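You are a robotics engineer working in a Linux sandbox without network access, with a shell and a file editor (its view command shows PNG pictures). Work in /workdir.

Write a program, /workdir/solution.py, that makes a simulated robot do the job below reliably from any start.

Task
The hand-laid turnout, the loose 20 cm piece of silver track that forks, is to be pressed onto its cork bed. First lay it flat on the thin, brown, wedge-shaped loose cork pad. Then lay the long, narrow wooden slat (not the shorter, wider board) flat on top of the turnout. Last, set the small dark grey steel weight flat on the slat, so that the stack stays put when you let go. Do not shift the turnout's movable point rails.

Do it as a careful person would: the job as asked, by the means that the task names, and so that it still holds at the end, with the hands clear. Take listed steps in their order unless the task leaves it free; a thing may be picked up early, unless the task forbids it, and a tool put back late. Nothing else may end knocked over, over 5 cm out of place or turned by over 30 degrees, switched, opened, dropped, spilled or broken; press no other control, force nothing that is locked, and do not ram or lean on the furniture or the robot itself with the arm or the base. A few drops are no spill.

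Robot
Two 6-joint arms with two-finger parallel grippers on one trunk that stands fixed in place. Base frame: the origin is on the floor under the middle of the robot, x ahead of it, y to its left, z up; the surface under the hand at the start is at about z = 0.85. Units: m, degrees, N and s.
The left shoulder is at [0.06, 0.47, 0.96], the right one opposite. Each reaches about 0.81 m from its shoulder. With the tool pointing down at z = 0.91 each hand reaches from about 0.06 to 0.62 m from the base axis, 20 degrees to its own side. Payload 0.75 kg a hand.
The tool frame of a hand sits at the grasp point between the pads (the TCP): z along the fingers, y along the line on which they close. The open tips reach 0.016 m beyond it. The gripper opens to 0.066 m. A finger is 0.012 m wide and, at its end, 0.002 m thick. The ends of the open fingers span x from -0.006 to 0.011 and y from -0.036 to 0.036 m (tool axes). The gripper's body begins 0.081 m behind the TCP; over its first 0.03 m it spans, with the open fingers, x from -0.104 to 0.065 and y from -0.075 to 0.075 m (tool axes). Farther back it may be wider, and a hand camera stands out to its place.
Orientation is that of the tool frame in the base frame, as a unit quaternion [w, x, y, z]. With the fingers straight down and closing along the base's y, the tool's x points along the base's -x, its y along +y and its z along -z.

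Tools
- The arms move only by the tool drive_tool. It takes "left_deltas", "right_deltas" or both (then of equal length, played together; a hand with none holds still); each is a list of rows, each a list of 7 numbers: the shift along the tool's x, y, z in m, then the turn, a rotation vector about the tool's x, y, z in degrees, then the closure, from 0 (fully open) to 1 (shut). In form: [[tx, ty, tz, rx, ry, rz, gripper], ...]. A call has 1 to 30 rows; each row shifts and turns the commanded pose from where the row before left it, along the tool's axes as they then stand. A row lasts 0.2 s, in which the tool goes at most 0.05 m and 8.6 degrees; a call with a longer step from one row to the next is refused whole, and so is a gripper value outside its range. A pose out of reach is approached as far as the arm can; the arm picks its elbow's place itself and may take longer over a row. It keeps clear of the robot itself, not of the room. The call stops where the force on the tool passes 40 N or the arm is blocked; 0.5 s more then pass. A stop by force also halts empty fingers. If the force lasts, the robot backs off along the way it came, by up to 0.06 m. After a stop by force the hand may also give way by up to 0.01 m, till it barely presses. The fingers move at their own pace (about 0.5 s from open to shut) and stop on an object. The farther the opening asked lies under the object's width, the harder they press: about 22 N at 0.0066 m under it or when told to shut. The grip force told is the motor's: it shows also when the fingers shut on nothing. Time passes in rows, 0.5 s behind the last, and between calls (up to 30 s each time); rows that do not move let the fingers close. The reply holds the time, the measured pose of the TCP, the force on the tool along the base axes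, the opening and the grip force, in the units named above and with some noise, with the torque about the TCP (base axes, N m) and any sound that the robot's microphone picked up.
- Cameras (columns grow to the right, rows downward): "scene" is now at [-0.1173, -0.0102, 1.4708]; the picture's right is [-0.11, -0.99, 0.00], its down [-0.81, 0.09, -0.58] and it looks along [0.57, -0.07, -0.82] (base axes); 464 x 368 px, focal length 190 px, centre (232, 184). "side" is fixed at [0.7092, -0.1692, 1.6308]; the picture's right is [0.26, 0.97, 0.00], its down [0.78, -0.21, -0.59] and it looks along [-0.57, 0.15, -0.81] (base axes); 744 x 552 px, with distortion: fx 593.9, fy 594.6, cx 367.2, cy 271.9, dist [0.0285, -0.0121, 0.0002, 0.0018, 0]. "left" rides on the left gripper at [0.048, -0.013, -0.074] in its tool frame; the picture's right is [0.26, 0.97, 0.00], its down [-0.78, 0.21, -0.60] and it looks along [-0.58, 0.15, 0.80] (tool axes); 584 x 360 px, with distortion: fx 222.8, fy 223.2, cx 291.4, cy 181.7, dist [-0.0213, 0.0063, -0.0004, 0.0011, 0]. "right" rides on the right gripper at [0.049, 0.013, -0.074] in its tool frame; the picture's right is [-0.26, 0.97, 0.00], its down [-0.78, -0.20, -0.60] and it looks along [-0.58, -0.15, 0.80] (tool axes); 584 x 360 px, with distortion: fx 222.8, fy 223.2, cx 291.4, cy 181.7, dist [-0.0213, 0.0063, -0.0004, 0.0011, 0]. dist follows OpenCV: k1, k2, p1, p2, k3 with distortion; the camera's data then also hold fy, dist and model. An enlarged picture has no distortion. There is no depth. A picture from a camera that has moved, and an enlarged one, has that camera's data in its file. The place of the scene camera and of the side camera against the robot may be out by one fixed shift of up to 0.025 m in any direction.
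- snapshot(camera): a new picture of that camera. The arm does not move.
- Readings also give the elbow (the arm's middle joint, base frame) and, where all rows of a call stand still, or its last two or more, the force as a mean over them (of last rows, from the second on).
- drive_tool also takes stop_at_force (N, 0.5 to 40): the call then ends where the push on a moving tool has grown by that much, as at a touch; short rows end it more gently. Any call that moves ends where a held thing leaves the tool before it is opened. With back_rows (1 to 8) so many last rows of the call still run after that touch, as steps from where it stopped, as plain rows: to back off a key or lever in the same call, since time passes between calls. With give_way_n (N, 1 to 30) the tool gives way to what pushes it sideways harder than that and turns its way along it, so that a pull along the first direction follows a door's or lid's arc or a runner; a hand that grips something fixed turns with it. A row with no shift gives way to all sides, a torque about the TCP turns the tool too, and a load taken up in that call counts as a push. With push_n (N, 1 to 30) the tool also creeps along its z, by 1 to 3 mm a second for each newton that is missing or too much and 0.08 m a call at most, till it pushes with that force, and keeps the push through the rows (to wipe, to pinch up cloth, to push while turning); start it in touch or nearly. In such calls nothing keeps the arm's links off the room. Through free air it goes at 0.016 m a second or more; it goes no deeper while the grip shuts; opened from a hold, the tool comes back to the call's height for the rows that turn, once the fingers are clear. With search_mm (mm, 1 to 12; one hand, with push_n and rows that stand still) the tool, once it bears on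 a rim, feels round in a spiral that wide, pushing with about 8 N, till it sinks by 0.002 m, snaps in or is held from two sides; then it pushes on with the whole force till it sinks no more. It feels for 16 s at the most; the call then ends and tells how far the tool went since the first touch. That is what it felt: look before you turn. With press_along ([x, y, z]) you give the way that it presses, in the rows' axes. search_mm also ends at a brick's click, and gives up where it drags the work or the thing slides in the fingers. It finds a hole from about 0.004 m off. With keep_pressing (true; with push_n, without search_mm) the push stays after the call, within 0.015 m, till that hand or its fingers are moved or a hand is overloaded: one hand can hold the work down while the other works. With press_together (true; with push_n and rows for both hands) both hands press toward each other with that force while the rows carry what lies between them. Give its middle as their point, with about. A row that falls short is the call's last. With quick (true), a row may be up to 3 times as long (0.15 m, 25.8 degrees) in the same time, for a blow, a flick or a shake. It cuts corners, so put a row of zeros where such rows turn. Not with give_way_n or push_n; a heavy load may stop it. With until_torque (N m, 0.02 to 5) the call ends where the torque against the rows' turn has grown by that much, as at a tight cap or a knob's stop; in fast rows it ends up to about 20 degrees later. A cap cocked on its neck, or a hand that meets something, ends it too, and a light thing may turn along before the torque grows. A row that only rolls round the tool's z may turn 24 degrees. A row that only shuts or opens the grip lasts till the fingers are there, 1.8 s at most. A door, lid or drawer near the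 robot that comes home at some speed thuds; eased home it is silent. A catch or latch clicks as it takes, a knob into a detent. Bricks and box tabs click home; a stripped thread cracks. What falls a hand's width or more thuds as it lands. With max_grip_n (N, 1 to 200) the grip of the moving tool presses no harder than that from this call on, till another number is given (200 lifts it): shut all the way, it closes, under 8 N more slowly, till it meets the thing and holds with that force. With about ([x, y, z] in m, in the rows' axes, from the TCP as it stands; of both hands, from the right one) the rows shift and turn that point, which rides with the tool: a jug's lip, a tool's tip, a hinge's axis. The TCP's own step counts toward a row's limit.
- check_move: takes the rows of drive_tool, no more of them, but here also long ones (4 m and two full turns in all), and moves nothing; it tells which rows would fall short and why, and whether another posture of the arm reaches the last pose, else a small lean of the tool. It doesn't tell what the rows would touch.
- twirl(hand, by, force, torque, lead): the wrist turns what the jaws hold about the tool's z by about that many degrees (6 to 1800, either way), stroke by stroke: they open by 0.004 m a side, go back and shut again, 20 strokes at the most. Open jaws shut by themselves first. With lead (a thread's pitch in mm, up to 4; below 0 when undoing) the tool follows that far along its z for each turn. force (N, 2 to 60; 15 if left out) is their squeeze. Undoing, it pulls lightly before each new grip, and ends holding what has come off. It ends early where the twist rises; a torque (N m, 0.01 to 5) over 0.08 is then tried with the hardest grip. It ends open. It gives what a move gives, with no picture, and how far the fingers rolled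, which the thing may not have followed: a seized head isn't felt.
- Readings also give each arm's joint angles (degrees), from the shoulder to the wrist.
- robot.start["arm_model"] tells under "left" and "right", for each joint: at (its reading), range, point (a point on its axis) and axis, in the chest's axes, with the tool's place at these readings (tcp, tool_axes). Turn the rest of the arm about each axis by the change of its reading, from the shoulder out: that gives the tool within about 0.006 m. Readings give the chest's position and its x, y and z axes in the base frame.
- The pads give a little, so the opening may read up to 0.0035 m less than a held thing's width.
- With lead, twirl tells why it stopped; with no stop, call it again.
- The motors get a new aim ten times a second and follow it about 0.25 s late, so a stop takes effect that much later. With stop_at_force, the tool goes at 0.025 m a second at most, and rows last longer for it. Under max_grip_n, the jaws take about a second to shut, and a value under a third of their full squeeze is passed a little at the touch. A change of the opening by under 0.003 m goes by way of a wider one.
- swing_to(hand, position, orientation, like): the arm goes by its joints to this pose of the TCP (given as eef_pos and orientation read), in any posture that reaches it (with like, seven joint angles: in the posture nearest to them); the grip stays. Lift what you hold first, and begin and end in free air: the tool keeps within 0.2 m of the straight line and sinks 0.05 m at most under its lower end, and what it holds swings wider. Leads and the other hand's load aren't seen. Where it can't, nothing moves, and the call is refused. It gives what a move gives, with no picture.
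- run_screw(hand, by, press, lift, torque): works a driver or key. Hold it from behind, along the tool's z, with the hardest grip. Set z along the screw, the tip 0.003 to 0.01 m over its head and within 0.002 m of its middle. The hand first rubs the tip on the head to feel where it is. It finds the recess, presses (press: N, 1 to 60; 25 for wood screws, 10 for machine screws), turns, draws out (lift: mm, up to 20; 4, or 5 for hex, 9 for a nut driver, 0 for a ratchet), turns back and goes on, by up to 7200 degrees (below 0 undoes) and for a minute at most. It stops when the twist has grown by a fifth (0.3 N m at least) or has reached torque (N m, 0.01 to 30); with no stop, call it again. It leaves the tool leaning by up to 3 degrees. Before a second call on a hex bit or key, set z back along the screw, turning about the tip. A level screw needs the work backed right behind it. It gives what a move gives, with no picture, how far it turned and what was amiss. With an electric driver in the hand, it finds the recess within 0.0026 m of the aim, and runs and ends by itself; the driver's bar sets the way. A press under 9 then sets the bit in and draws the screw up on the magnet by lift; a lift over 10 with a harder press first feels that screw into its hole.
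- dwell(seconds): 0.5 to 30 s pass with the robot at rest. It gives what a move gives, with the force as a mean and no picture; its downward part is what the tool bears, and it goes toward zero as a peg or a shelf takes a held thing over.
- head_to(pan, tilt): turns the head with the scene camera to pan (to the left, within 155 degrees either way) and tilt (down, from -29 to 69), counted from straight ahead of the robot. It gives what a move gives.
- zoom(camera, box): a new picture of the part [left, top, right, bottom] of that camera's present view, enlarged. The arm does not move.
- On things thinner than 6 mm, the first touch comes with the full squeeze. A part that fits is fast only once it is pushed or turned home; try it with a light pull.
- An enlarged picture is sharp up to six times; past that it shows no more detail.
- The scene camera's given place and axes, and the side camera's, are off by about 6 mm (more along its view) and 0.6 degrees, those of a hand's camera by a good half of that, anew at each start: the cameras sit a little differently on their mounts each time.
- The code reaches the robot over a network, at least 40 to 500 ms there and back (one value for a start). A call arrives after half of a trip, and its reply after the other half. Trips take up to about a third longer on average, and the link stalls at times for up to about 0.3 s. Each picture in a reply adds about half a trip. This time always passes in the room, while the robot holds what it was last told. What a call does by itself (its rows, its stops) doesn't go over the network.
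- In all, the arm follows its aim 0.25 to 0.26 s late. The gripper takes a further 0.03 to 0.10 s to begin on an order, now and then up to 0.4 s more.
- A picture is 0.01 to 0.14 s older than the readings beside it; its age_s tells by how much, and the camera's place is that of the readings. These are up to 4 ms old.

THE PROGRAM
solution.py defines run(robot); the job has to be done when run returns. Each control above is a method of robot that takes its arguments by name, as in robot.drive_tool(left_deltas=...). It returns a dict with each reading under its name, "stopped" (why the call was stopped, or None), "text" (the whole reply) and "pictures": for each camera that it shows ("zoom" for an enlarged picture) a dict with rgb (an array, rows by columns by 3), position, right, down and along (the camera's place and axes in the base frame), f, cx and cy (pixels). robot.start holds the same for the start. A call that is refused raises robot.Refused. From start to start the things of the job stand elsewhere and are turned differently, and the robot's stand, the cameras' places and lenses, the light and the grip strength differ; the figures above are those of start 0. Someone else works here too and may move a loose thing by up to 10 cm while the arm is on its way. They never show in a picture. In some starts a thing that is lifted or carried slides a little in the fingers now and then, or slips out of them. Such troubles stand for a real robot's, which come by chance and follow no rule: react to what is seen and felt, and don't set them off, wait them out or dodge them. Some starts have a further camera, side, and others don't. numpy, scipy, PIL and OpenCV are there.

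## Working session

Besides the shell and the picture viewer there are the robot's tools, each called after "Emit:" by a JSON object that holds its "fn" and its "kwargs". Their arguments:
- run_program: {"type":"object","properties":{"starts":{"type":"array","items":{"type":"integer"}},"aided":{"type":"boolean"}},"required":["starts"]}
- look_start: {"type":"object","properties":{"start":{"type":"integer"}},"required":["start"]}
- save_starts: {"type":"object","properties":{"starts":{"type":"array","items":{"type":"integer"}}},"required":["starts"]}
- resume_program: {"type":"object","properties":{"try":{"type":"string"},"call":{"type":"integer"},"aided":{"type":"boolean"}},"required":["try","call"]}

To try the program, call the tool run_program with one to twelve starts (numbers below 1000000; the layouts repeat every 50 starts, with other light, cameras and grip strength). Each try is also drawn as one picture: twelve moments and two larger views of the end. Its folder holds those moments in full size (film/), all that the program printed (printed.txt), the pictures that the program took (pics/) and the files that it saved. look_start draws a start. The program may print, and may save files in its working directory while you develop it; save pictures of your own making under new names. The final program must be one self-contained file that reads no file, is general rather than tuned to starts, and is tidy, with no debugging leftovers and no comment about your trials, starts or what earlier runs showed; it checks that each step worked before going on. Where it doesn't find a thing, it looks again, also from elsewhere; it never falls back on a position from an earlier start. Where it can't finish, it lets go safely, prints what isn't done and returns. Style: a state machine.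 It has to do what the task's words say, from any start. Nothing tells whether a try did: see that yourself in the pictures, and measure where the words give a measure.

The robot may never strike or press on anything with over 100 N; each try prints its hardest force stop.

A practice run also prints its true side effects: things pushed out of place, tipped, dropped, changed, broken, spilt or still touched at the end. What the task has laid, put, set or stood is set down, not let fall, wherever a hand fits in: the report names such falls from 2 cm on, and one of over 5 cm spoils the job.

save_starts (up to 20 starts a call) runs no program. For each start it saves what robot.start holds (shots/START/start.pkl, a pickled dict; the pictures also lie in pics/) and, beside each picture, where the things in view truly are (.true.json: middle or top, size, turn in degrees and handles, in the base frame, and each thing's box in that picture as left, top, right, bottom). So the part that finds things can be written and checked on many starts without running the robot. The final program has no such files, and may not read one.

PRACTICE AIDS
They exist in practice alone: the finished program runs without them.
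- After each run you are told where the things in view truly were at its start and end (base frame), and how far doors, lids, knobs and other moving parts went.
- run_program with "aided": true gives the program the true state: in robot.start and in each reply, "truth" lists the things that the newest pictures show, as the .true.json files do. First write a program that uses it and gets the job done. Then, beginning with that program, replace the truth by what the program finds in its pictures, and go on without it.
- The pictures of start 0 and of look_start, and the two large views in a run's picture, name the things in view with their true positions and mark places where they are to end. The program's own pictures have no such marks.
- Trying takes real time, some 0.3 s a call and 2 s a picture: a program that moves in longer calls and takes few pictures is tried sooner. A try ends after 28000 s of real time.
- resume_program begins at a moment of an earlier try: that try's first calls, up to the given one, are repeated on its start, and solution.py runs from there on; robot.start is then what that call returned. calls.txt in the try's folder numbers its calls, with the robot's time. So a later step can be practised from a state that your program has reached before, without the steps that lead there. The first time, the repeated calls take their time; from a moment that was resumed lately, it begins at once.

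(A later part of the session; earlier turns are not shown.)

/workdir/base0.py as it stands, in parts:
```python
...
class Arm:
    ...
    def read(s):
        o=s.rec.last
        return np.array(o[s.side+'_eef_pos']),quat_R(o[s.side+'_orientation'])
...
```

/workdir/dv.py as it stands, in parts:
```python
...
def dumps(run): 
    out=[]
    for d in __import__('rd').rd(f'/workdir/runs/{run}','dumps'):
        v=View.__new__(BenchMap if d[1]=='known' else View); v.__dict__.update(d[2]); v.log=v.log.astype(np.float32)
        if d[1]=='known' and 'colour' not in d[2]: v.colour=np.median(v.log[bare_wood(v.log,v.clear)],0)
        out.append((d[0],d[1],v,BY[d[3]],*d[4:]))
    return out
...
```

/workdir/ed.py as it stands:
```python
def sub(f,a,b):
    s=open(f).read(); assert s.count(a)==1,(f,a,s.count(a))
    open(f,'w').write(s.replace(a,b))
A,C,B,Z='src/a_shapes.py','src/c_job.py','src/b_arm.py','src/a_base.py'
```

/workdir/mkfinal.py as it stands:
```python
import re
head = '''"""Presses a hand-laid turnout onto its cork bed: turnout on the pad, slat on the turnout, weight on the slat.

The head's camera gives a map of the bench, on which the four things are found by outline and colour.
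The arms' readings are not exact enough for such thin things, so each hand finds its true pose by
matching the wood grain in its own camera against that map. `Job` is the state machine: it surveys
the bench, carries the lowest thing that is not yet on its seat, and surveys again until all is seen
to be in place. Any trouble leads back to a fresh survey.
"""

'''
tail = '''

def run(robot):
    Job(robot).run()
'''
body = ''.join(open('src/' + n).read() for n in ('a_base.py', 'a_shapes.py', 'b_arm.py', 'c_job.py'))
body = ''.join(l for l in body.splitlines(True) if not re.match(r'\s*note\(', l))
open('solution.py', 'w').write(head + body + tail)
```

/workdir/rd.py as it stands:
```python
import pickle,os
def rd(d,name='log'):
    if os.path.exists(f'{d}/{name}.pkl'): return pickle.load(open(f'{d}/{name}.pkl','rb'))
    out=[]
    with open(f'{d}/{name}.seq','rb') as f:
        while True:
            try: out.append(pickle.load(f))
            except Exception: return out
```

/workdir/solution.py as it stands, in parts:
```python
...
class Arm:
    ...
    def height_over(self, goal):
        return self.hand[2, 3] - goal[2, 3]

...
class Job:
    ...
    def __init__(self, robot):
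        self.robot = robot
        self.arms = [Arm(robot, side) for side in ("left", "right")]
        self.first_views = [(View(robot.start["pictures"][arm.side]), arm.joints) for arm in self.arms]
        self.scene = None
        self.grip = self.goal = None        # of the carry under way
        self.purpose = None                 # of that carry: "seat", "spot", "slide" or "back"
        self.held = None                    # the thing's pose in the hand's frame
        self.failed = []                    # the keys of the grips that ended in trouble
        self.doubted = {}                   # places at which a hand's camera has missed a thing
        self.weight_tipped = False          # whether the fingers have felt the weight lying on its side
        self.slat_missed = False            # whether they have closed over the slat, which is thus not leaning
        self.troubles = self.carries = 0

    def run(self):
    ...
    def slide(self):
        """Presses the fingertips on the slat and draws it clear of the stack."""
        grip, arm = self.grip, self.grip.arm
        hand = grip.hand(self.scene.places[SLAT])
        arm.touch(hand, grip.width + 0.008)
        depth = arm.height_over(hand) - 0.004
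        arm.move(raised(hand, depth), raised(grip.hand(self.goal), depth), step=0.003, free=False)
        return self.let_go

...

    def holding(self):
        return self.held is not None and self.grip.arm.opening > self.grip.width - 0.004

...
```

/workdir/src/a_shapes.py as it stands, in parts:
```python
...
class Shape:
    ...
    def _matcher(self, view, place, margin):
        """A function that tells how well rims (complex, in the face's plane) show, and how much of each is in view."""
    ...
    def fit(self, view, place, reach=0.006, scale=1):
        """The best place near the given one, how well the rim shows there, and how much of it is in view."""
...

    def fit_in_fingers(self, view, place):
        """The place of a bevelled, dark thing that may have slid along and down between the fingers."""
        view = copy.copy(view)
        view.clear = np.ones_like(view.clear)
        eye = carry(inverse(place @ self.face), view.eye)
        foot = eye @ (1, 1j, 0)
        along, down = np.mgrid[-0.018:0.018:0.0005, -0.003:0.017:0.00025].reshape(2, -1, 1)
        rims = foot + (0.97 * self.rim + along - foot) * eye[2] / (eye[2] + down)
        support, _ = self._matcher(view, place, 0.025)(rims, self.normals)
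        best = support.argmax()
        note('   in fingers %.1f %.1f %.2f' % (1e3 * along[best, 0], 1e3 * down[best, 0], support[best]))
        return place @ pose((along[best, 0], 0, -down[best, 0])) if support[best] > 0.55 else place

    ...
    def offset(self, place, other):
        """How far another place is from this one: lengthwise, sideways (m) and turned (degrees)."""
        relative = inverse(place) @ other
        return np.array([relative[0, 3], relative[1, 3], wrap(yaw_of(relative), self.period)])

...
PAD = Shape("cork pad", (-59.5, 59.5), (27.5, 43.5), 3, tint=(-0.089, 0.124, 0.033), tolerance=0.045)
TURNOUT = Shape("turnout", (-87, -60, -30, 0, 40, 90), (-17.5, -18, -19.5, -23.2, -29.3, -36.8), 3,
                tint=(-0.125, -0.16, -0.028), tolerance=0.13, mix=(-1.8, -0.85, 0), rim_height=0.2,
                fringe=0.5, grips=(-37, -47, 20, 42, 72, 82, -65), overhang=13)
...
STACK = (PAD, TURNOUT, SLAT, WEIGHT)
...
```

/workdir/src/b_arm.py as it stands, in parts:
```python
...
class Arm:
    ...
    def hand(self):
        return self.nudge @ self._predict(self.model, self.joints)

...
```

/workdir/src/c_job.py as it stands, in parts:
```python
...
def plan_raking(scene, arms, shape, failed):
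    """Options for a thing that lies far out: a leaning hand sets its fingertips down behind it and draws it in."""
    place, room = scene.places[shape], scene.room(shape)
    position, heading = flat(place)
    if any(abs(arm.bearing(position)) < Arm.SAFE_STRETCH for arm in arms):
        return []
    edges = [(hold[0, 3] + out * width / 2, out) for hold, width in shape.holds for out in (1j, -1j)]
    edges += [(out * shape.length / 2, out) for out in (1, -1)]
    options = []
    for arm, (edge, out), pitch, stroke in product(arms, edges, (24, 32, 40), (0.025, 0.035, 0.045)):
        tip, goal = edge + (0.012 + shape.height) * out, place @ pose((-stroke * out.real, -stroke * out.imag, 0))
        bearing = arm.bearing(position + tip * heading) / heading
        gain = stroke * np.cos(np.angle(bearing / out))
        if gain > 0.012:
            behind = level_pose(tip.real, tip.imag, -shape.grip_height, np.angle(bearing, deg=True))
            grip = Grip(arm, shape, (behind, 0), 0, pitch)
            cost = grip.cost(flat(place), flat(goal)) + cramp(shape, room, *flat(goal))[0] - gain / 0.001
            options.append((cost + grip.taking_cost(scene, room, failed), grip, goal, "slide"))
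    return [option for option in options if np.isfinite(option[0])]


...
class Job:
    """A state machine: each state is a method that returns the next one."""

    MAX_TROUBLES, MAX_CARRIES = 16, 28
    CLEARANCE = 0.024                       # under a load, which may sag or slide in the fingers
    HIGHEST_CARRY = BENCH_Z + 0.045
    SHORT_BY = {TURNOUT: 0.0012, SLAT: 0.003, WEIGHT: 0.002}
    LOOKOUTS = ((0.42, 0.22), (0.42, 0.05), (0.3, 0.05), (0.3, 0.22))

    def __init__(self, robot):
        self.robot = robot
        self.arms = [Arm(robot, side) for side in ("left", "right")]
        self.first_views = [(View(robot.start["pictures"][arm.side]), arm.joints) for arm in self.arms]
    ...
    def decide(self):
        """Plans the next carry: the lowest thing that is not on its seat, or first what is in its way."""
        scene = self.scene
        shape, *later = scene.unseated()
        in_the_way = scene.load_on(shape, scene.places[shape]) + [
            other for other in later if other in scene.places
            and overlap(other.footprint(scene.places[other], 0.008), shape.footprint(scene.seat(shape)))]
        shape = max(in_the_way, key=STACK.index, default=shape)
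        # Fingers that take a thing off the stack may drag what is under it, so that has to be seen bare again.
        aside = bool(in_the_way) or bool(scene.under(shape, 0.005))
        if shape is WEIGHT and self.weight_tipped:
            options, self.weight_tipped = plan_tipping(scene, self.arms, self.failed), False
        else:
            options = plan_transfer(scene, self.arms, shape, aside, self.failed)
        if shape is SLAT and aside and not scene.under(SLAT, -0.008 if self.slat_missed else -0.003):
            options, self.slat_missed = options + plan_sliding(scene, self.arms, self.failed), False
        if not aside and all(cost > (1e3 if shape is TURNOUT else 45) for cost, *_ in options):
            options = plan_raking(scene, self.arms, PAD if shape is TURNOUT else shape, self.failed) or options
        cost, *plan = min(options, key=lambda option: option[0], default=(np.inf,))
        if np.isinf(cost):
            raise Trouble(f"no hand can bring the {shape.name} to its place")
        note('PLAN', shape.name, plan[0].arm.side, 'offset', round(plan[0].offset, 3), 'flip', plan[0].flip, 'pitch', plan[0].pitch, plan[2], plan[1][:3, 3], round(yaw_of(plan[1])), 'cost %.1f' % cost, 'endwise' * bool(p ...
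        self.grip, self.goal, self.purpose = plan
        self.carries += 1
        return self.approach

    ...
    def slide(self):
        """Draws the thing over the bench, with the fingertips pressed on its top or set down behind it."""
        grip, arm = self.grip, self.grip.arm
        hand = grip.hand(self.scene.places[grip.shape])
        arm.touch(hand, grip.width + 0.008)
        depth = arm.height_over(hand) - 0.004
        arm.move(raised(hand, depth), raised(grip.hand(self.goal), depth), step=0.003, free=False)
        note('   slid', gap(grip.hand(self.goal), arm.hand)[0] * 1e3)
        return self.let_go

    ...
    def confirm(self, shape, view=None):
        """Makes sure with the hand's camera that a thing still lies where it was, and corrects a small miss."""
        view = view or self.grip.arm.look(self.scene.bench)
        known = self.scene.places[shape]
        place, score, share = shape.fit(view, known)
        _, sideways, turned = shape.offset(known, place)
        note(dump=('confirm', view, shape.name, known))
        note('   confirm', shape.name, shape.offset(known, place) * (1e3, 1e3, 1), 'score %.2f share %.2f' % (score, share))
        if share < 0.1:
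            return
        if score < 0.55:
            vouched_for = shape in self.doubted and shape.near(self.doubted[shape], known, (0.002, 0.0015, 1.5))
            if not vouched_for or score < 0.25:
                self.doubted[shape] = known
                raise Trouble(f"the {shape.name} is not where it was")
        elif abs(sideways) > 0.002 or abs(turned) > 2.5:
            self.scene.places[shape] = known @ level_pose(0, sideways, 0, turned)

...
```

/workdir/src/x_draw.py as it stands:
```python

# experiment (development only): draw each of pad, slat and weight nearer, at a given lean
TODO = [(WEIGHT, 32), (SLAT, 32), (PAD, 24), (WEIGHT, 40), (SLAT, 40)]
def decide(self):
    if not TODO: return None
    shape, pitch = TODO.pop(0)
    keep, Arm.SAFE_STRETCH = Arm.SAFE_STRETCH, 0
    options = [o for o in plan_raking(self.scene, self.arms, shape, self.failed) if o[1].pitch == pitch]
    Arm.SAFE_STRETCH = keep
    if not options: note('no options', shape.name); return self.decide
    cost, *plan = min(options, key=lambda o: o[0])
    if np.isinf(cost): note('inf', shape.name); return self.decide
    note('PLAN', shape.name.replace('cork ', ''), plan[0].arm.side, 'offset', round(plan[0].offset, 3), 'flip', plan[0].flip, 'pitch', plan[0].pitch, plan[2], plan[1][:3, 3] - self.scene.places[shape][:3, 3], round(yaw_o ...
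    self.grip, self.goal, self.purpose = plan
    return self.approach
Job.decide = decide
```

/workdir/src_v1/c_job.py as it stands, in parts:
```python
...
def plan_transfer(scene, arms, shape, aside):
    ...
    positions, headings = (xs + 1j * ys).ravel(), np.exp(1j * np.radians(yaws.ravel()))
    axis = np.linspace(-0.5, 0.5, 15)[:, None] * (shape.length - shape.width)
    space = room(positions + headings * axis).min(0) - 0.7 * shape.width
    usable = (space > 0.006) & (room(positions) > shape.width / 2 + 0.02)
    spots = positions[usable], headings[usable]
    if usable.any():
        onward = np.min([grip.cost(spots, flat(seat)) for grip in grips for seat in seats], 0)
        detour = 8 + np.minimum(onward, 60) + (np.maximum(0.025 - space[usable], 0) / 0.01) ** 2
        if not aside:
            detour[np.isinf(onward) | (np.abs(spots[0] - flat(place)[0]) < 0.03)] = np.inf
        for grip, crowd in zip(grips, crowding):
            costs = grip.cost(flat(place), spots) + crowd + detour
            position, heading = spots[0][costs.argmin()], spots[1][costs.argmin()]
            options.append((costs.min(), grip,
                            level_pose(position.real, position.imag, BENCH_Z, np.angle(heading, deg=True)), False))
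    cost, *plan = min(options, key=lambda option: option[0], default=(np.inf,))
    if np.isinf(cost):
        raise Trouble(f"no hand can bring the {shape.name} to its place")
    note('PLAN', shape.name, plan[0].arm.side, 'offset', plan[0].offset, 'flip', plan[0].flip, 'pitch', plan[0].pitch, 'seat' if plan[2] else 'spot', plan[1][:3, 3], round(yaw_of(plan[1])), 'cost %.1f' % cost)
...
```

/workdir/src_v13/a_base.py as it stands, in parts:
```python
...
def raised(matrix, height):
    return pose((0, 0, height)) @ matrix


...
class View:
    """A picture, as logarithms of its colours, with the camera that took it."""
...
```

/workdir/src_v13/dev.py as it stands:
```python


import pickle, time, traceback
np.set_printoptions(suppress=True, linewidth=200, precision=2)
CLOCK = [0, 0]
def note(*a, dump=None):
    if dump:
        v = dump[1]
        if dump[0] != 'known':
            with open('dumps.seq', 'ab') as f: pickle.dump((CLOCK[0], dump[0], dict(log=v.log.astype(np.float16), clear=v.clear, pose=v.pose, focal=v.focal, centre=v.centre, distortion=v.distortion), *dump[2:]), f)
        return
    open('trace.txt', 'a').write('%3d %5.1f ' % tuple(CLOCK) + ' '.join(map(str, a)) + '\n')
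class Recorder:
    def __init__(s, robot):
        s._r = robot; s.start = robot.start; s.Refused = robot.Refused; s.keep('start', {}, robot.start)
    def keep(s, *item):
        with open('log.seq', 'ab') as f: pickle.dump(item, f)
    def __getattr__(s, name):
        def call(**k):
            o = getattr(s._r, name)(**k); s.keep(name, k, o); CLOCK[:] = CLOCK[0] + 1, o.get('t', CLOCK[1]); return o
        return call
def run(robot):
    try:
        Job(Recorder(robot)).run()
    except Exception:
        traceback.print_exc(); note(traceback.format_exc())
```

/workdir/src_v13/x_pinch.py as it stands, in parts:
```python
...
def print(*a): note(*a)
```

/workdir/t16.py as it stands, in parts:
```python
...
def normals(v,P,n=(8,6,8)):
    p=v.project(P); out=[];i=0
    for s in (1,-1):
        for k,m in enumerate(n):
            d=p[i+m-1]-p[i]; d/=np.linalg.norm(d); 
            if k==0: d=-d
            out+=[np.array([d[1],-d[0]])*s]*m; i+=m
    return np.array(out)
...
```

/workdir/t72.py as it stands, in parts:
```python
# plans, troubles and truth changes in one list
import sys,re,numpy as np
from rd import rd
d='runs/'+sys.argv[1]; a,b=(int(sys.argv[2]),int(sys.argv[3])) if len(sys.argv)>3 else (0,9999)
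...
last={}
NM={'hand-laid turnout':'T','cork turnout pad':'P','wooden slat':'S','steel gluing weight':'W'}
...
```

View /workdir/v/conf.png

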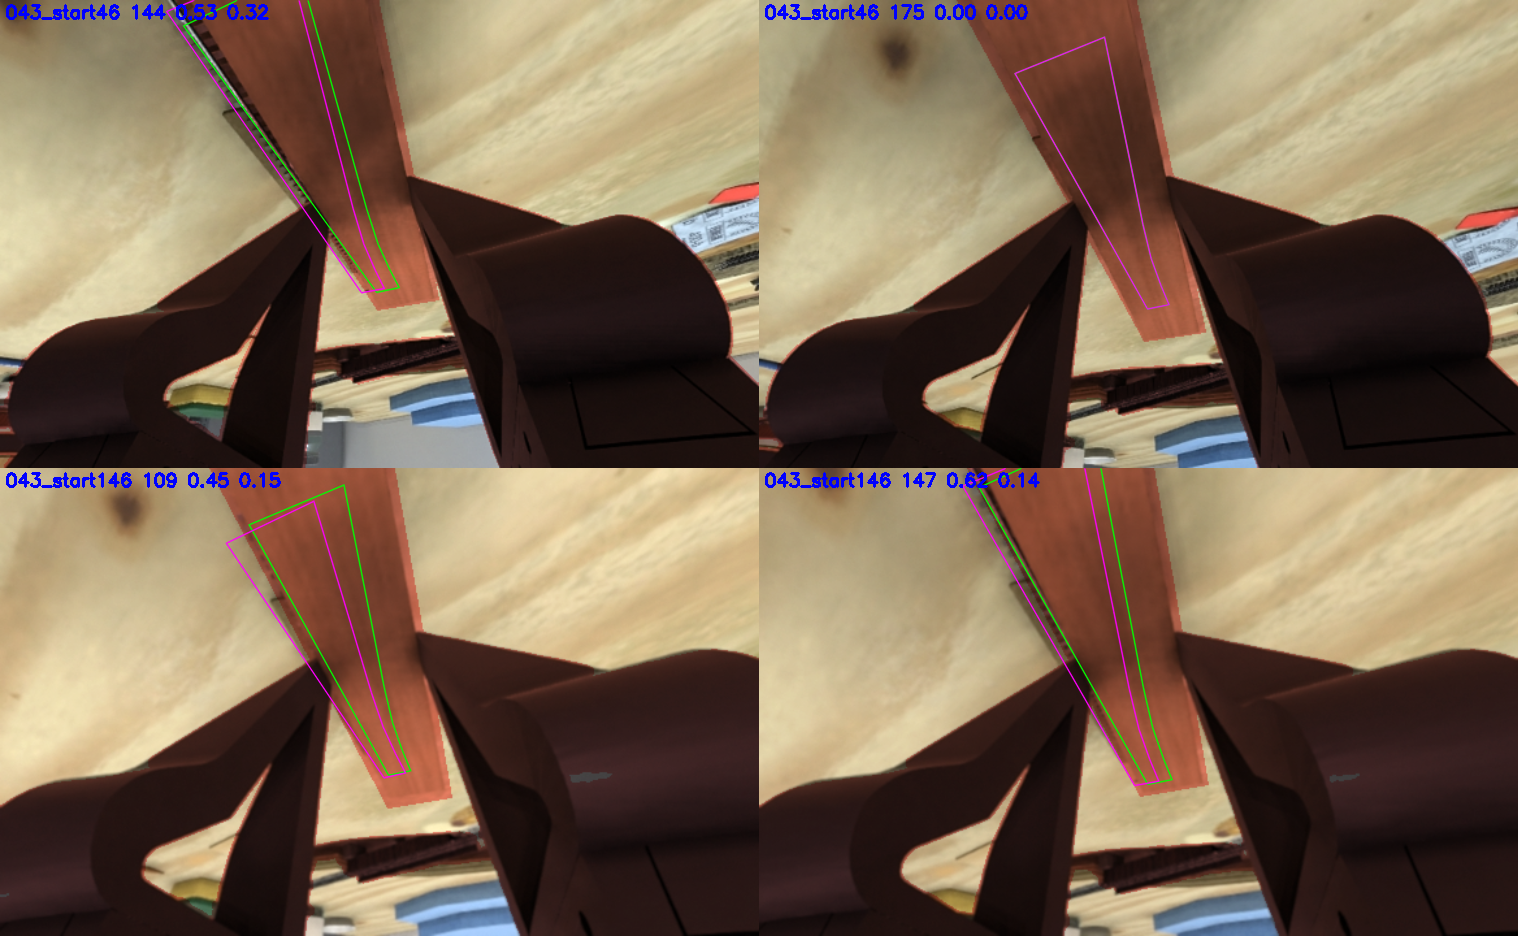

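```bash
cd /workdir; cat > t83.py <<'E'
import sys,glob
from rd import rd
exec(''.join(open(f'/workdir/src/'+f).read() for f in ('a_base.py','a_shapes.py')))
def note(*a,**k): pass
BY={s.name:s for s in STACK}
R=[]
for f in sorted(glob.glob('runs/*/dumps.seq')):
    d=f[:-10]; prev=None
    for c,kind,v,name,known,*_ in rd(d,'dumps'):
        if kind=='confirm':
            w=View.__new__(View); w.__dict__.update(v); w.log=w.log.astype(np.float32); s=BY[name]
            p,sc,sh=s.fit(w,known); sup,sh0=s._matcher(w,known,0.02)(s.rim[None],s.normals[None])
            R.append((float(sh0[0]),sh,sc,*(s.offset(known,p)*(1e3,1e3,1)),name,d[5:],c,prev==c))
        else: prev=c
print(len(R),sum(r[-1] for r in R))
for r in sorted(R):
    if r[0]<0.27 or r[-1] and (r[2]<0.72 or abs(r[4])>2): print('%.2f %.2f sc %.2f  %.1f %.1f %.1f %s %s %d %s'%r)
E
python3 t83.py
```

```text
1092 45
0.00 0.00 sc 0.00  -0.0 -0.0 0.0 weight 042_start46 61 False
0.00 0.00 sc 0.00  0.0 0.0 0.0 turnout 043_start46 175 True
0.00 0.14 sc 0.62  1.1 6.8 -1.6 turnout 043_start146 147 True
0.00 0.15 sc 0.45  -2.3 7.8 2.3 turnout 043_start146 109 True
0.00 0.32 sc 0.53  3.3 6.3 -2.8 turnout 043_start46 144 True
0.03 0.03 sc -0.00  0.0 0.0 0.0 slat 043_start146 40 False
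0.06 0.06 sc -0.00  0.0 -0.1 0.1 slat 043_start46 46 False
0.06 0.31 sc 0.55  -1.1 4.1 -2.8 turnout 043_start96 157 True
0.07 0.07 sc -0.00  0.1 -0.1 0.1 cork pad 024_start72 26 True
0.07 0.11 sc 0.78  0.6 -1.3 1.0 weight 042_start46 10 False
0.08 0.08 sc -0.00  0.1 -0.0 0.0 cork pad 023_start72 28 True
0.09 0.09 sc -0.00  0.0 -0.1 0.1 slat 042_start46 83 False
0.10 0.10 sc -0.00  0.0 -0.1 0.1 slat 043_start96 59 False
0.18 0.18 sc 0.83  0.1 1.4 0.8 slat 042_start47 77 False
0.19 0.18 sc 0.84  -0.5 0.1 -0.7 slat 043_start46 71 False
0.23 0.23 sc 0.94  -0.2 0.0 0.0 slat 043_start47 202 True
0.23 0.24 sc 0.93  -1.0 0.2 0.6 slat 043_start97 184 True
0.24 0.24 sc 0.88  0.5 1.0 0.4 cork pad 030_start31 63 True
0.25 0.26 sc 0.85  -0.2 1.5 1.2 cork pad 023_start53 26 True
0.26 0.26 sc 0.88  -1.4 0.2 -1.1 slat 043_start96 216 True
0.26 0.26 sc 0.84  -0.8 -0.1 -0.7 slat 043_start96 84 False
0.26 0.28 sc 0.86  -1.9 0.5 0.1 slat 043_start146 206 True
0.27 0.27 sc 0.90  -0.3 -0.5 0.6 cork pad 043_start97 30 True
0.27 0.34 sc 0.77  -1.3 -2.3 -2.5 cork pad 023_start64 23 True
0.61 0.61 sc 0.69  3.3 1.3 -0.8 turnout 023_start79 75 True
0.61 0.63 sc 0.75  1.1 2.0 -0.2 turnout 030_start33 160 True
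```

```bash
cd /workdir; sed -n '/ 57 .*PLAN slat/,/let_go/p' runs/043_start96/trace.txt | cut -c1-110 | tail -22; sed -n '/ 43 .*PLAN slat/,/let_go/p' runs/043_start97/trace.txt | cut -c1-110 | tail -14;  sed -n '/PLAN turnout/,/TROUBLE/p' runs/043_start96/trace.txt | cut -c1-110 | head -24; python3 t72.py 043_start96 0 30
```

```text
 61  95.5    registration failed False
 61  95.5    registration failed True
 61  95.5    confirm slat [-1.5  -1.13  0.31] score 0.86 share 0.78
 61  95.5    settle [ -0.49   0.24 -13.5 ] [-0.04 -0.19  0.12]
 62  97.2    settle [-0.82 -2.12 -7.7 ] [-0.22 -0.06 -0.36]
 63  98.3    settle [-0.22 -0.54 -7.58] [-0.06  0.31 -0.09]
 63  98.3 slide
 64  99.6    down 5.1 [-0.63 -1.18  5.3 ] [-0.11 -0.03 -0.26]
 65 100.9    down 3.4 [-0.13 -1.6   5.3 ] [-0.11 -0.03 -0.26]
 66 102.2    down 2.2 [-0.43 -1.67  2.7 ] [-0.14 -0.02 -0.16]
 67 103.5    down 1.2 [0.08 0.12 1.81] [-0.24  0.06  0.19]
 68 104.9    rub 0.1 -0.3
 69 106.0    down 0.2 [-0.12 -0.57  1.09] [-0.42 -0.15  0.15]
 70 107.3    rub 0.1 0.5
 71 108.6    down -0.8 [-0.21 -0.25  1.31] [ 0.01 -0.02  0.16]
 72 110.0    rub 0.2 0.7
 73 112.1    down -1.8 [ 0.08 -0.87  1.28] [-0.3  -0.35 -0.04]
 74 113.5    rub 0.2 -0.2
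 75 114.8    down -2.8 [-0.01 -0.85  1.19] [-0.18 -0.23  0.12]
 76 116.2    rub 1.2 0.4
 77 120.5    slid [ 1.93 -0.13  3.  ]
 77 120.5 let_go
 49  71.9    settle [-0.29 -0.18 -7.01] [-0.02  0.03  0.06]
 49  71.9 slide
 50  73.2    down 4.7 [-1.87  0.95  1.23] [ 0.43  0.6  -0.  ]
 51  74.5    rub 0.1 0.3
 52  75.8    down -0.5 [ 0.27 -0.04  1.02] [-0.02 -0.13 -0.06]
 53  77.2    rub 0.8 -0.6
 54  78.5    down -1.5 [1.06 0.27 0.84] [-0.23 -0.33 -0.  ]
 55  79.5    rub 0.4 0.0
 56  80.8    down -2.5 [1.65 0.79 1.05] [-0.36 -0.41 -0.02]
 57  82.2    rub 0.6 0.1
 58  83.6    down -3.5 [1.55 0.78 1.16] [-0.41 -0.35  0.22]
 59  84.9    rub 0.2 -0.1
 60  89.3    slid [2.2  1.06 2.9 ]
 60  89.3 let_go
  8   4.6 PLAN turnout right offset -0.037 flip 0 pitch 0 seat [ 0.48 -0.09  0.85] 155 cost 45.1 
  8   4.6 approach
 10  16.9    look [ 3.53 -1.1   0.93] [0.03 0.   0.03] False
 10  16.9    confirm turnout [-0.38 -0.15 -0.3 ] score 0.81 share 0.77
 12  19.8    look [-0.13 -0.23 -0.16] [ 0.03 -0.02  0.09] False
 12  19.8    confirm turnout [ 0.15  0.   -0.17] score 0.87 share 1.00
 12  19.8    settle [  0.71   0.36 -13.23] [-0.01  0.05  0.08]
 13  21.6    settle [ 0.4  -0.24 -8.73] [-0.01  0.16  0.08]
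 13  21.6 grasp
 13  21.6    footing [ 0.  0. -0.] [0. 0.]
 14  22.9    down 5.8 [-0.79 -0.07  4.44] [ 0.02  0.06 -0.1 ]
 15  24.2    down 2.5 [-0.19 -0.76  1.53] [-0.32  0.19 -0.1 ]
 16  25.1    rub 0.0 -0.1
 17  26.2    down -1.0 [ 0.92 -0.18 -0.15] [ 0.01 -0.05 -0.11]
 18  27.1    rub 0.1 -0.3
 19  28.4    down -2.0 [-0.19  0.43  0.53] [-0.11 -0.16 -0.1 ]
 20  29.3    rub 0.1 -0.2
 21  30.6    down -3.0 [0.41 0.22 1.33] [-0.11 -0.27 -0.21]
 22  31.5    rub 0.1 -0.1
 23  32.8    pinch 7 14.8 0.1
 23  32.8 TROUBLE the turnout is not properly between the fingers
 28  38.3 PLAN turnout right offset -0.037 flip 180 pitch 0 seat [ 0.48 -0.09  0.85] 155 cost 53.1 
 28  38.3 approach
 30  46.4    look [-0.38  0.33  0.14] [-0.61  0.32  0.02] False
0       T(409 -10 851 y-90 t90) P(488 -95 851 y151 t0) S(589 53 852 y86 t0) W(447 111 860 y25 t0)
8 PLAN turnout right offset -0.037 flip 0 pitch 0 seat [ 0.48 -0.09 0.85] 155 cost 45.1
13 footing [ 0. 0. -0.] [0. 0.]
23 TROUBLE the turnout is not properly between the fingers
28 PLAN turnout right offset -0.037 flip 180 pitch 0 seat [ 0.48 -0.09 0.85] 155 cost 53.1
```

```bash
cd /workdir; cat > e4.py <<'E'
from ed import *
sub(C,'''        known = self.scene.places[shape]
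        place, score, share = shape.fit(view, known)
''','''        known = self.scene.places[shape]
        if shape.share_in_view(view, known) < 0.15:
            return
        place, score, _ = shape.fit(view, known)
''')
sub(C,'''        if share < 0.1:
            return
''','')
sub(C,"""'score %.2f share %.2f' % (score, share))""","""'score %.2f' % score)""")
sub(A,'''    def fit_in_fingers(self''','''    def share_in_view(self, view, place):
        """How much of the rim a view would show at this place."""
        return self._matcher(view, place, 0.008)(self.rim[None], self.normals)[1][0]

    def fit_in_fingers(self''')
sub(C,'''raised(grip.hand(self.goal), depth), step''','''raised(grip.hand(self.goal), depth - 0.003), step''')
sub(C,'''        if not aside and all(cost > (1e3 if shape is TURNOUT else 45) for cost, *_ in options):
            options = plan_raking(scene, self.arms, PAD if shape is TURNOUT else shape, self.failed) or options
''','''        # A thing that is hard to reach is drawn nearer first; the pad only if the turnout cannot get there otherwise.
        far, bearable = (PAD, np.inf) if shape is TURNOUT else (shape, self.AWKWARD)
        if not aside and all(cost >= bearable for cost, *_ in options):
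            options = plan_raking(scene, self.arms, far, self.failed) or options
''')
sub(C,'''    CLEARANCE = 0.024  ''','''    AWKWARD = 45                            # the cost of a carry with the arm nearly straight
    CLEARANCE = 0.024  ''')
E
python3 e4.py; sed -i 's/^TODO = .*/TODO = [(WEIGHT, 32), (PAD, 32), (SLAT, 32), (WEIGHT, 24), (PAD, 24)]/' src/x_draw.py
cd src; cat a_base.py a_shapes.py b_arm.py c_job.py dev.py x_draw.py > ../solution.py; cd ..; python3 -m py_compile solution.py
```

```text
(no output)
```

Emit:
{"fn": "run_program", "kwargs": {"starts": [10,30,7], "aided": true}}

```text
start 10: the program ran to its end; ended at 160 s after 113 calls; force stops 0; side effects: cork pad was pushed out of place; picture: runs/044_start10/film.png
truly, at the start (base frame, m): hand-laid turnout middle [0.359, 0.04, 0.851], turned -90.0 degrees; cork turnout pad middle [0.455, -0.035, 0.851], turned -16.0 degrees; wooden slat middle [0.435, 0.172, 0.852], turned 4.0 degrees; steel gluing weight middle [0.36, 0.259, 0.86], turned 65.0 degrees; throw bar middle [0.273, 0.051, 0.851], slid to 0.0 (shut 0.0, open 0.002); point blades middle [0.326, 0.048, 0.852], turned to 0.0 degrees (shut 0.0, open 1.0); sanding block middle [0.535, 0.375, 0.865], turned -86.0 degrees; track cleaning block middle [0.615, 0.38, 0.859], turned -82.0 degrees; glue spreader middle [0.61, 0.18, 0.852], turned -90.0 degrees; spool of solder middle [0.598, 0.48, 0.866], turned -90.0 degrees; basswood tie board middle [0.522, -0.28, 0.851], turned -90.0 degrees; pencil middle [0.515, 0.6, 0.854], turned -87.0 degrees; scrap of sandpaper middle [0.62, 0.126, 0.852]; dried glue flake middle [0.626, -0.016, 0.85], turned -90.0 degrees; needle file middle [0.629, 0.011,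 0.851], turned -55.0 degrees; art brush middle [0.39, -0.435, 0.855], turned -2.0 degrees
truly, at the end (base frame, m): hand-laid turnout middle [0.451, 0.074, 0.851], turned -81.0 degrees; cork turnout pad middle [0.453, -0.121, 0.851], turned -8.0 degrees; wooden slat middle [0.434, 0.211, 0.852], turned 4.0 degrees; steel gluing weight middle [0.306, 0.29, 0.86], turned 53.0 degrees; tie stain jar lid middle [0.39, -0.51, 0.895], turned -90.0 degrees; art brush middle [0.39, -0.435, 0.855], turned -2.0 degrees; tie stain jar middle [0.39, -0.51, 0.874], turned -90.0 degrees; teaspoon middle [0.29, -0.55, 0.857], turned -85.0 degrees; sanding block middle [0.535, 0.375, 0.865], turned -86.0 degrees; paper cup middle [0.39, -0.64, 0.906], turned -90.0 degrees; tumbler middle [0.49, -0.55, 0.896], turned -90.0 degrees; basswood tie board middle [0.522, -0.28, 0.851], turned -90.0 degrees; throw bar middle [0.365, 0.071, 0.851], slid to 0.0 (shut 0.0, open 0.002); point blades middle [0.417, 0.077, 0.852], turned to 0.0 degrees (shut 0.0, open 1.0); sponge middle [0.59, -0.48, 0.866]; pencil middle [0.515, 0.6, 0.854], turned -87.0 degrees
truly, parts that move: throw bar slides from 0 (shut) to 2 (open) mm: 0 at the start, 0 to 0 on the way, 0 at the end; point blades turns from 0 (shut) to 1 (open) degrees: 0 at the start, 0 to 0 on the way, 0 at the end; nippers handle turns from 0 (shut) to 56 (open) degrees: -0 at the start, -0 to -0 on the way, -0 at the end

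start 30: the program ran to its end; ended at 237 s after 127 calls; force stops 0; side effects: cork pad was pushed out of place; picture: runs/044_start30/film.png
truly, at the start (base frame, m): hand-laid turnout middle [0.409, 0.04, 0.851], turned -90.0 degrees; cork turnout pad middle [0.464, -0.109, 0.851], turned 96.0 degrees; wooden slat middle [0.532, 0.135, 0.852], turned 22.0 degrees; steel gluing weight middle [0.408, 0.226, 0.86], turned -71.0 degrees; throw bar middle [0.323, 0.052, 0.851], slid to 0.0 (shut 0.0, open 0.002); point blades middle [0.376, 0.048, 0.852], turned to 0.0 degrees (shut 0.0, open 1.0); sanding block middle [0.585, 0.375, 0.865], turned -86.0 degrees; basswood tie board middle [0.572, -0.28, 0.851], turned -90.0 degrees
truly, at the end (base frame, m): hand-laid turnout middle [0.409, 0.04, 0.851], turned -90.0 degrees; cork turnout pad middle [0.431, -0.149, 0.851], turned 95.0 degrees; wooden slat middle [0.519, 0.169, 0.852], turned 23.0 degrees; steel gluing weight middle [0.346, 0.186, 0.86], turned -44.0 degrees; tie stain jar lid middle [0.44, -0.51, 0.895], turned -90.0 degrees; art brush middle [0.44, -0.435, 0.855], turned -2.0 degrees; tie stain jar middle [0.44, -0.51, 0.874], turned -90.0 degrees; teaspoon middle [0.34, -0.55, 0.857], turned -85.0 degrees; paper cup middle [0.44, -0.64, 0.906], turned -90.0 degrees; sanding block middle [0.585, 0.375, 0.865], turned -86.0 degrees; tumbler middle [0.54, -0.55, 0.896], turned -90.0 degrees; basswood tie board middle [0.572, -0.28, 0.851], turned -90.0 degrees; point blades middle [0.376, 0.048, 0.852], turned to 0.0 degrees (shut 0.0, open 1.0)
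truly, parts that move: throw bar slides from 0 (shut) to 2 (open) mm: 0 at the start, 0 to 0 on the way, 0 at the end; point blades turns from 0 (shut) to 1 (open) degrees: 0 at the start, 0 to 0 on the way, 0 at the end; nippers handle turns from 0 (shut) to 56 (open) degrees: -0 at the start, -0 to -0 on the way, -0 at the end

start 7: the program ran to its end; ended at 135 s after 84 calls; force stops 0; side effects: none; picture: runs/044_start7/film.png
truly, at the start (base frame, m): hand-laid turnout middle [0.359, -0.01, 0.851], turned -90.0 degrees; cork turnout pad middle [0.315, -0.157, 0.851], turned -140.0 degrees; wooden slat middle [0.398, 0.222, 0.852], turned 5.0 degrees; steel gluing weight middle [0.493, 0.05, 0.86], turned -14.0 degrees; throw bar middle [0.273, 0.002, 0.851], slid to 0.0 (shut 0.0, open 0.002); point blades middle [0.326, -0.002, 0.852], turned to 0.0 degrees (shut 0.0, open 1.0); sanding block middle [0.535, 0.325, 0.865], turned -86.0 degrees; glue spreader middle [0.61, 0.13, 0.852], turned -90.0 degrees; scrap of sandpaper middle [0.62, 0.076, 0.852]; basswood tie board middle [0.522, -0.33, 0.851], turned -90.0 degrees; needle file middle [0.629, -0.038, 0.851], turned -55.0 degrees; dried glue flake middle [0.626, -0.066, 0.85], turned -90.0 degrees
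truly, at the end (base frame, m): hand-laid turnout middle [0.359, -0.01, 0.851], turned -90.0 degrees; cork turnout pad middle [0.315, -0.157, 0.851], turned -140.0 degrees; wooden slat middle [0.396, 0.26, 0.852], turned 6.0 degrees; steel gluing weight middle [0.519, 0.1, 0.86], turned -51.0 degrees; tie stain jar lid middle [0.39, -0.56, 0.895], turned -90.0 degrees; art brush middle [0.39, -0.485, 0.855], turned -2.0 degrees; tie stain jar middle [0.39, -0.56, 0.874], turned -90.0 degrees; teaspoon middle [0.29, -0.6, 0.857], turned -85.0 degrees; sanding block middle [0.535, 0.325, 0.865], turned -86.0 degrees; basswood tie board middle [0.522, -0.33, 0.851], turned -90.0 degrees; tumbler middle [0.49, -0.6, 0.896], turned -90.0 degrees; pencil middle [0.515, 0.55, 0.854], turned -87.0 degrees; paper cup middle [0.39, -0.69, 0.906], turned -90.0 degrees; offcut of ties middle [0.565, 0.51, 0.851], turned -75.0 degrees; spool of solder middle [0.598, 0.43, 0.866], turned -90.0 degrees; track cleaning block middle [0.615, 0.33, 0.859], turned -82.0 degrees
truly, parts that move: throw bar slides from 0 (shut) to 2 (open) mm: 0 at the start, 0 to 0 on the way, 0 at the end; point blades turns from 0 (shut) to 1 (open) degrees: 0 at the start, 0 to 0 on the way, 0 at the end; nippers handle turns from 0 (shut) to 56 (open) degrees: -0 at the start, -0 to -0 on the way, -0 at the end
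```

```bash
cd /workdir; cp final_v13.py solution.py; python3 t73.py 044 all; python3 t72.py 044_start10 | head -30
```

```text
== 044_start10
   8 W l 0.0 p32 slide c-28.1 slid [ 4.11 -2.61 3.18] W moved 33/-11
   35 P r 0.0 p32 slide c-23.8 slid [-0.29 2.79 0.86] P moved 43/6 T moved 98/9
   58 S l 0.0 p32 slide c-16.4 slid [ 2.25 -3.17 1.73] S moved 39/0
   77 W l 0.0 p24 slide c-36.0 slid [ 4.55 -2.61 1.05] W moved 29/-1
   96 P r 0.0 p24 slide c-27.1 slid [0.08 4.91 0.71] P moved 43/2
== 044_start30
   8 W l 0.0 p32 slide c-13.0 slid [ 5.04 -1.51 2.95] W moved 40/8
   35 P r 0.0 p32 slide c-22.2 slid [2.66 0.8 1.22] P moved 38/-2
   57 S l 0.0 p32 slide c-22.6 slid [ 1.46 -2.81 2.92] S moved 36/1
   79 W l 0.0 p24 slide c-11.8 slid [ 5.6 -0.76 1.12] W moved 34/19
   104 P r 0.074 p24 slide c34.3 slid [-0.83 5.07 0.95] P moved 38/1
== 044_start7
   8 W l 0.0 p32 slide c-9.5 slid [-1.38 -4.78 1.39] W moved 35/-15
   42 S l 0.0 p32 slide c-14.7 slid [ 4.07 -4.61 2.23] S moved 38/1
   66 W l 0.0 p24 slide c-4.0 slid [-2.85 -7.71 1.31] W moved 23/-22
0       T(359 40 851 y-90 t90) P(455 -35 851 y-16 t0) S(435 172 852 y4 t0) W(360 259 860 y65 t0)
8 PLAN weight left offset 0.0 flip 0 pitch 32 slide [-0.04 0.02 0. ] 66 cost -28.1
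30       W(332 272 860 y54 t0)
35 PLAN pad right offset 0.0 flip 0 pitch 32 slide [-0.01 -0.04 0. ] -13 cost -23.8
50       T(451 74 851 y-81 t90)
53       P(451 -72 851 y-11 t0)
54       P(452 -78 851 y-10 t0)
58 PLAN slat left offset 0.0 flip 0 pitch 32 slide [-0. 0.04 0. ] 5 cost -16.4
72       S(433 208 852 y4 t0)
74       S(434 211 852 y4 t0)
77 PLAN weight left offset 0.0 flip 0 pitch 24 slide [-0.04 0.03 0. ] 55 cost -36.0
91       W(308 289 860 y53 t0)
96 PLAN pad right offset 0.0 flip 0 pitch 24 slide [-0.01 -0.04 0. ] -7 cost -27.1
108       P(451 -112 851 y-6 t0)
109       P(453 -121 851 y-8 t0)
```

```bash
cd /workdir; cat > e5.py <<'E'
from ed import *
sub(C,'(24, 32, 40), (0.025, 0.035, 0.045))','(24, 32, 40), (0.022, 0.03, 0.04))')
sub(C,'''        # A thing that is hard to reach is drawn nearer first; the pad only if the turnout cannot get there otherwise.
        far, bearable = (PAD, np.inf) if shape is TURNOUT else (shape, self.AWKWARD)
        if not aside and all(cost >= bearable for cost, *_ in options):
            options = plan_raking(scene, self.arms, far, self.failed) or options
''','''        if not aside:
            options = self.draw_nearer(shape, options) or options
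''')
sub(C,'''    def holding(self):''','''    def draw_nearer(self, shape, options):
        """Options to rake in a thing that is hard to reach. The pad is moved only if it must be, and only a little."""
        cost = min([option[0] for option in options], default=np.inf)
        if shape is not TURNOUT:
            return plan_raking(self.scene, self.arms, shape, self.failed) if cost > self.AWKWARD else []
        return plan_raking(self.scene, self.arms, PAD, self.failed) if np.isinf(cost) and not self.pad_raked else []

    def holding(self):''')
sub(C,'''        self.troubles = self.carries = 0
''','''        self.pad_raked = False
        self.troubles = self.carries = 0
''')
sub(C,'''        depth = arm.height_over(hand) - 0.004
''','''        depth = arm.height_over(hand) - 0.004
        self.pad_raked |= grip.shape is PAD
''')
E
python3 e5.py; python3 mkfinal.py; python3 -m py_compile solution.py; awk 'length>120' solution.py; grep -n "note(\|truth\|open(" solution.py; python3 -m pyflakes solution.py 2>&1 | head; diff final_v13.py solution.py
```

```text
python3.13: No module named pyflakes
345c345
<                  fringe=0, grips=(0,), overhang=0):
---
>                  fringe=0, grips=(0,), grip_height=0, overhang=0):
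353c353
<         self.length = (stations[-1] - stations[0] + 2 * overhang) / 1000
---
>         self.length, self.grip_height = (stations[-1] - stations[0] + 2 * overhang) / 1000, grip_height / 1000
419a420,423
>     def share_in_view(self, view, place):
>         """How much of the rim a view would show at this place."""
>         return self._matcher(view, place, 0.008)(self.rim[None], self.normals)[1][0]
> 
509c513,514
< WEIGHT = Shape("weight", (-25, 25), (25, 25), 20, tint=(-0.075, -0.37, -0.078), tolerance=0.1, mix=(0, -1, 0))
---
> WEIGHT = Shape("weight", (-25, 25), (25, 25), 20, tint=(-0.075, -0.37, -0.078), tolerance=0.1, mix=(0, -1, 0),
>                grip_height=4)
653c658,659
<             if bench.register(backdrop, search):
---
>             equations = bench.register(backdrop, search)
>             if equations and self._credible(backdrop, equations[0]):
658a665,669
>     def _credible(self, view, matrix):
>         """Whether to believe a registered view: one that rests on little grain has to agree with the model."""
>         vague = np.trace(np.linalg.inv(matrix[:6, :6])[:3, :3]) > 0.00012 ** 2
>         return not (vague and self.sightings and np.linalg.norm(gap(self.hand @ self.mount, view.pose)[1]) > 1.2)
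> 
980c991
<         if TURNOUT not in ignored:
---
>         if PAD not in ignored and TURNOUT not in ignored:
1024c1035
<         height = 0.0043 * abs(np.sin(np.radians(self.pitch))) + (0.004 if self.shape is WEIGHT else 0)
---
>         height = 0.0043 * abs(np.sin(np.radians(self.pitch))) + self.shape.grip_height
1035c1046
<         tips = [position + self.offset * heading for position, heading in (start, goal)]
---
>         tips = [position + flat(self.frame)[0] * heading for position, heading in (start, goal)]
1099,1102c1110,1111
< def free_spots(shape, room):
<     """The flat places where a thing can be put down on the bench, and what it costs that some are cramped."""
<     xs, ys, yaws = np.meshgrid(np.arange(0.18, 0.5, 0.012), np.arange(-0.25, 0.25, 0.012), np.arange(0, 360, 15))
<     positions, headings = (xs + 1j * ys).ravel(), np.exp(1j * np.radians(yaws.ravel()))
---
> def cramp(shape, room, positions, headings):
>     """What it costs that flat places are cramped for a thing; infinite where it does not fit."""
1108,1109c1117,1126
<     usable = space > 0.008
<     return (positions[usable], headings[usable]), (np.maximum(0.025 - space[usable], 0) / 0.01) ** 2
---
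>     return np.where(space > 0.008, (np.maximum(0.025 - space, 0) / 0.01) ** 2, np.inf)
> 
> 
> def free_spots(shape, room):
>     """The flat places where a thing can be put down on the bench, and their costs."""
>     xs, ys, yaws = np.meshgrid(np.arange(0.18, 0.5, 0.012), np.arange(-0.25, 0.25, 0.012), np.arange(0, 360, 15))
>     positions, headings = (xs + 1j * ys).ravel(), np.exp(1j * np.radians(yaws.ravel()))
>     costs = cramp(shape, room, positions, headings)
>     usable = np.isfinite(costs)
>     return (positions[usable], headings[usable]), costs[usable]
1162a1180,1200
> def plan_raking(scene, arms, shape, failed):
>     """Options for a thing that lies far out: a leaning hand sets its fingertips down behind it and draws it in."""
>     place, room = scene.places[shape], scene.room(shape)
>     position, heading = flat(place)
>     if any(abs(arm.bearing(position)) < Arm.SAFE_STRETCH for arm in arms):
>         return []
>     edges = [(hold[0, 3] + out * width / 2, out) for hold, width in shape.holds for out in (1j, -1j)]
>     edges += [(out * shape.length / 2, out) for out in (1, -1)]
>     options = []
>     for arm, (edge, out), pitch, stroke in product(arms, edges, (24, 32, 40), (0.022, 0.03, 0.04)):
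>         tip, goal = edge + (0.012 + shape.height) * out, place @ pose((-stroke * out.real, -stroke * out.imag, 0))
>         bearing = arm.bearing(position + tip * heading) / heading
>         gain = stroke * np.cos(np.angle(bearing / out))
>         if gain > 0.012:
>             behind = level_pose(tip.real, tip.imag, -shape.grip_height, np.angle(bearing, deg=True))
>             grip = Grip(arm, shape, (behind, 0), 0, pitch)
>             cost = grip.cost(flat(place), flat(goal)) + cramp(shape, room, *flat(goal))[0] - gain / 0.001
>             options.append((cost + grip.taking_cost(scene, room, failed), grip, goal, "slide"))
>     return [option for option in options if np.isfinite(option[0])]
> 
> 
1201a1240
>     AWKWARD = 45                            # the cost of a carry with the arm nearly straight
1218a1258
>         self.pad_raked = False
1287a1328,1329
>         if not aside:
>             options = self.draw_nearer(shape, options) or options
1309c1351
<         """Presses the fingertips on the slat and draws it clear of the stack."""
---
>         """Draws the thing over the bench, with the fingertips pressed on its top or set down behind it."""
1311c1353
<         hand = grip.hand(self.scene.places[SLAT])
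---
>         hand = grip.hand(self.scene.places[grip.shape])
1314c1356,1357
<         arm.move(raised(hand, depth), raised(grip.hand(self.goal), depth), step=0.003, free=False)
---
>         self.pad_raked |= grip.shape is PAD
>         arm.move(raised(hand, depth), raised(grip.hand(self.goal), depth - 0.003), step=0.003, free=False)
1404a1448,1454
>     def draw_nearer(self, shape, options):
>         """Options to rake in a thing that is hard to reach. The pad is moved only if it must be, and only a little."""
>         cost = min([option[0] for option in options], default=np.inf)
>         if shape is not TURNOUT:
>             return plan_raking(self.scene, self.arms, shape, self.failed) if cost > self.AWKWARD else []
>         return plan_raking(self.scene, self.arms, PAD, self.failed) if np.isinf(cost) and not self.pad_raked else []
> 
1425,1427c1475
<         place, score, share = shape.fit(view, known)
<         _, sideways, turned = shape.offset(known, place)
<         if share < 0.1:
---
>         if shape.share_in_view(view, known) < 0.15:
1428a1477,1478
>         place, score, _ = shape.fit(view, known)
>         _, sideways, turned = shape.offset(known, place)
```

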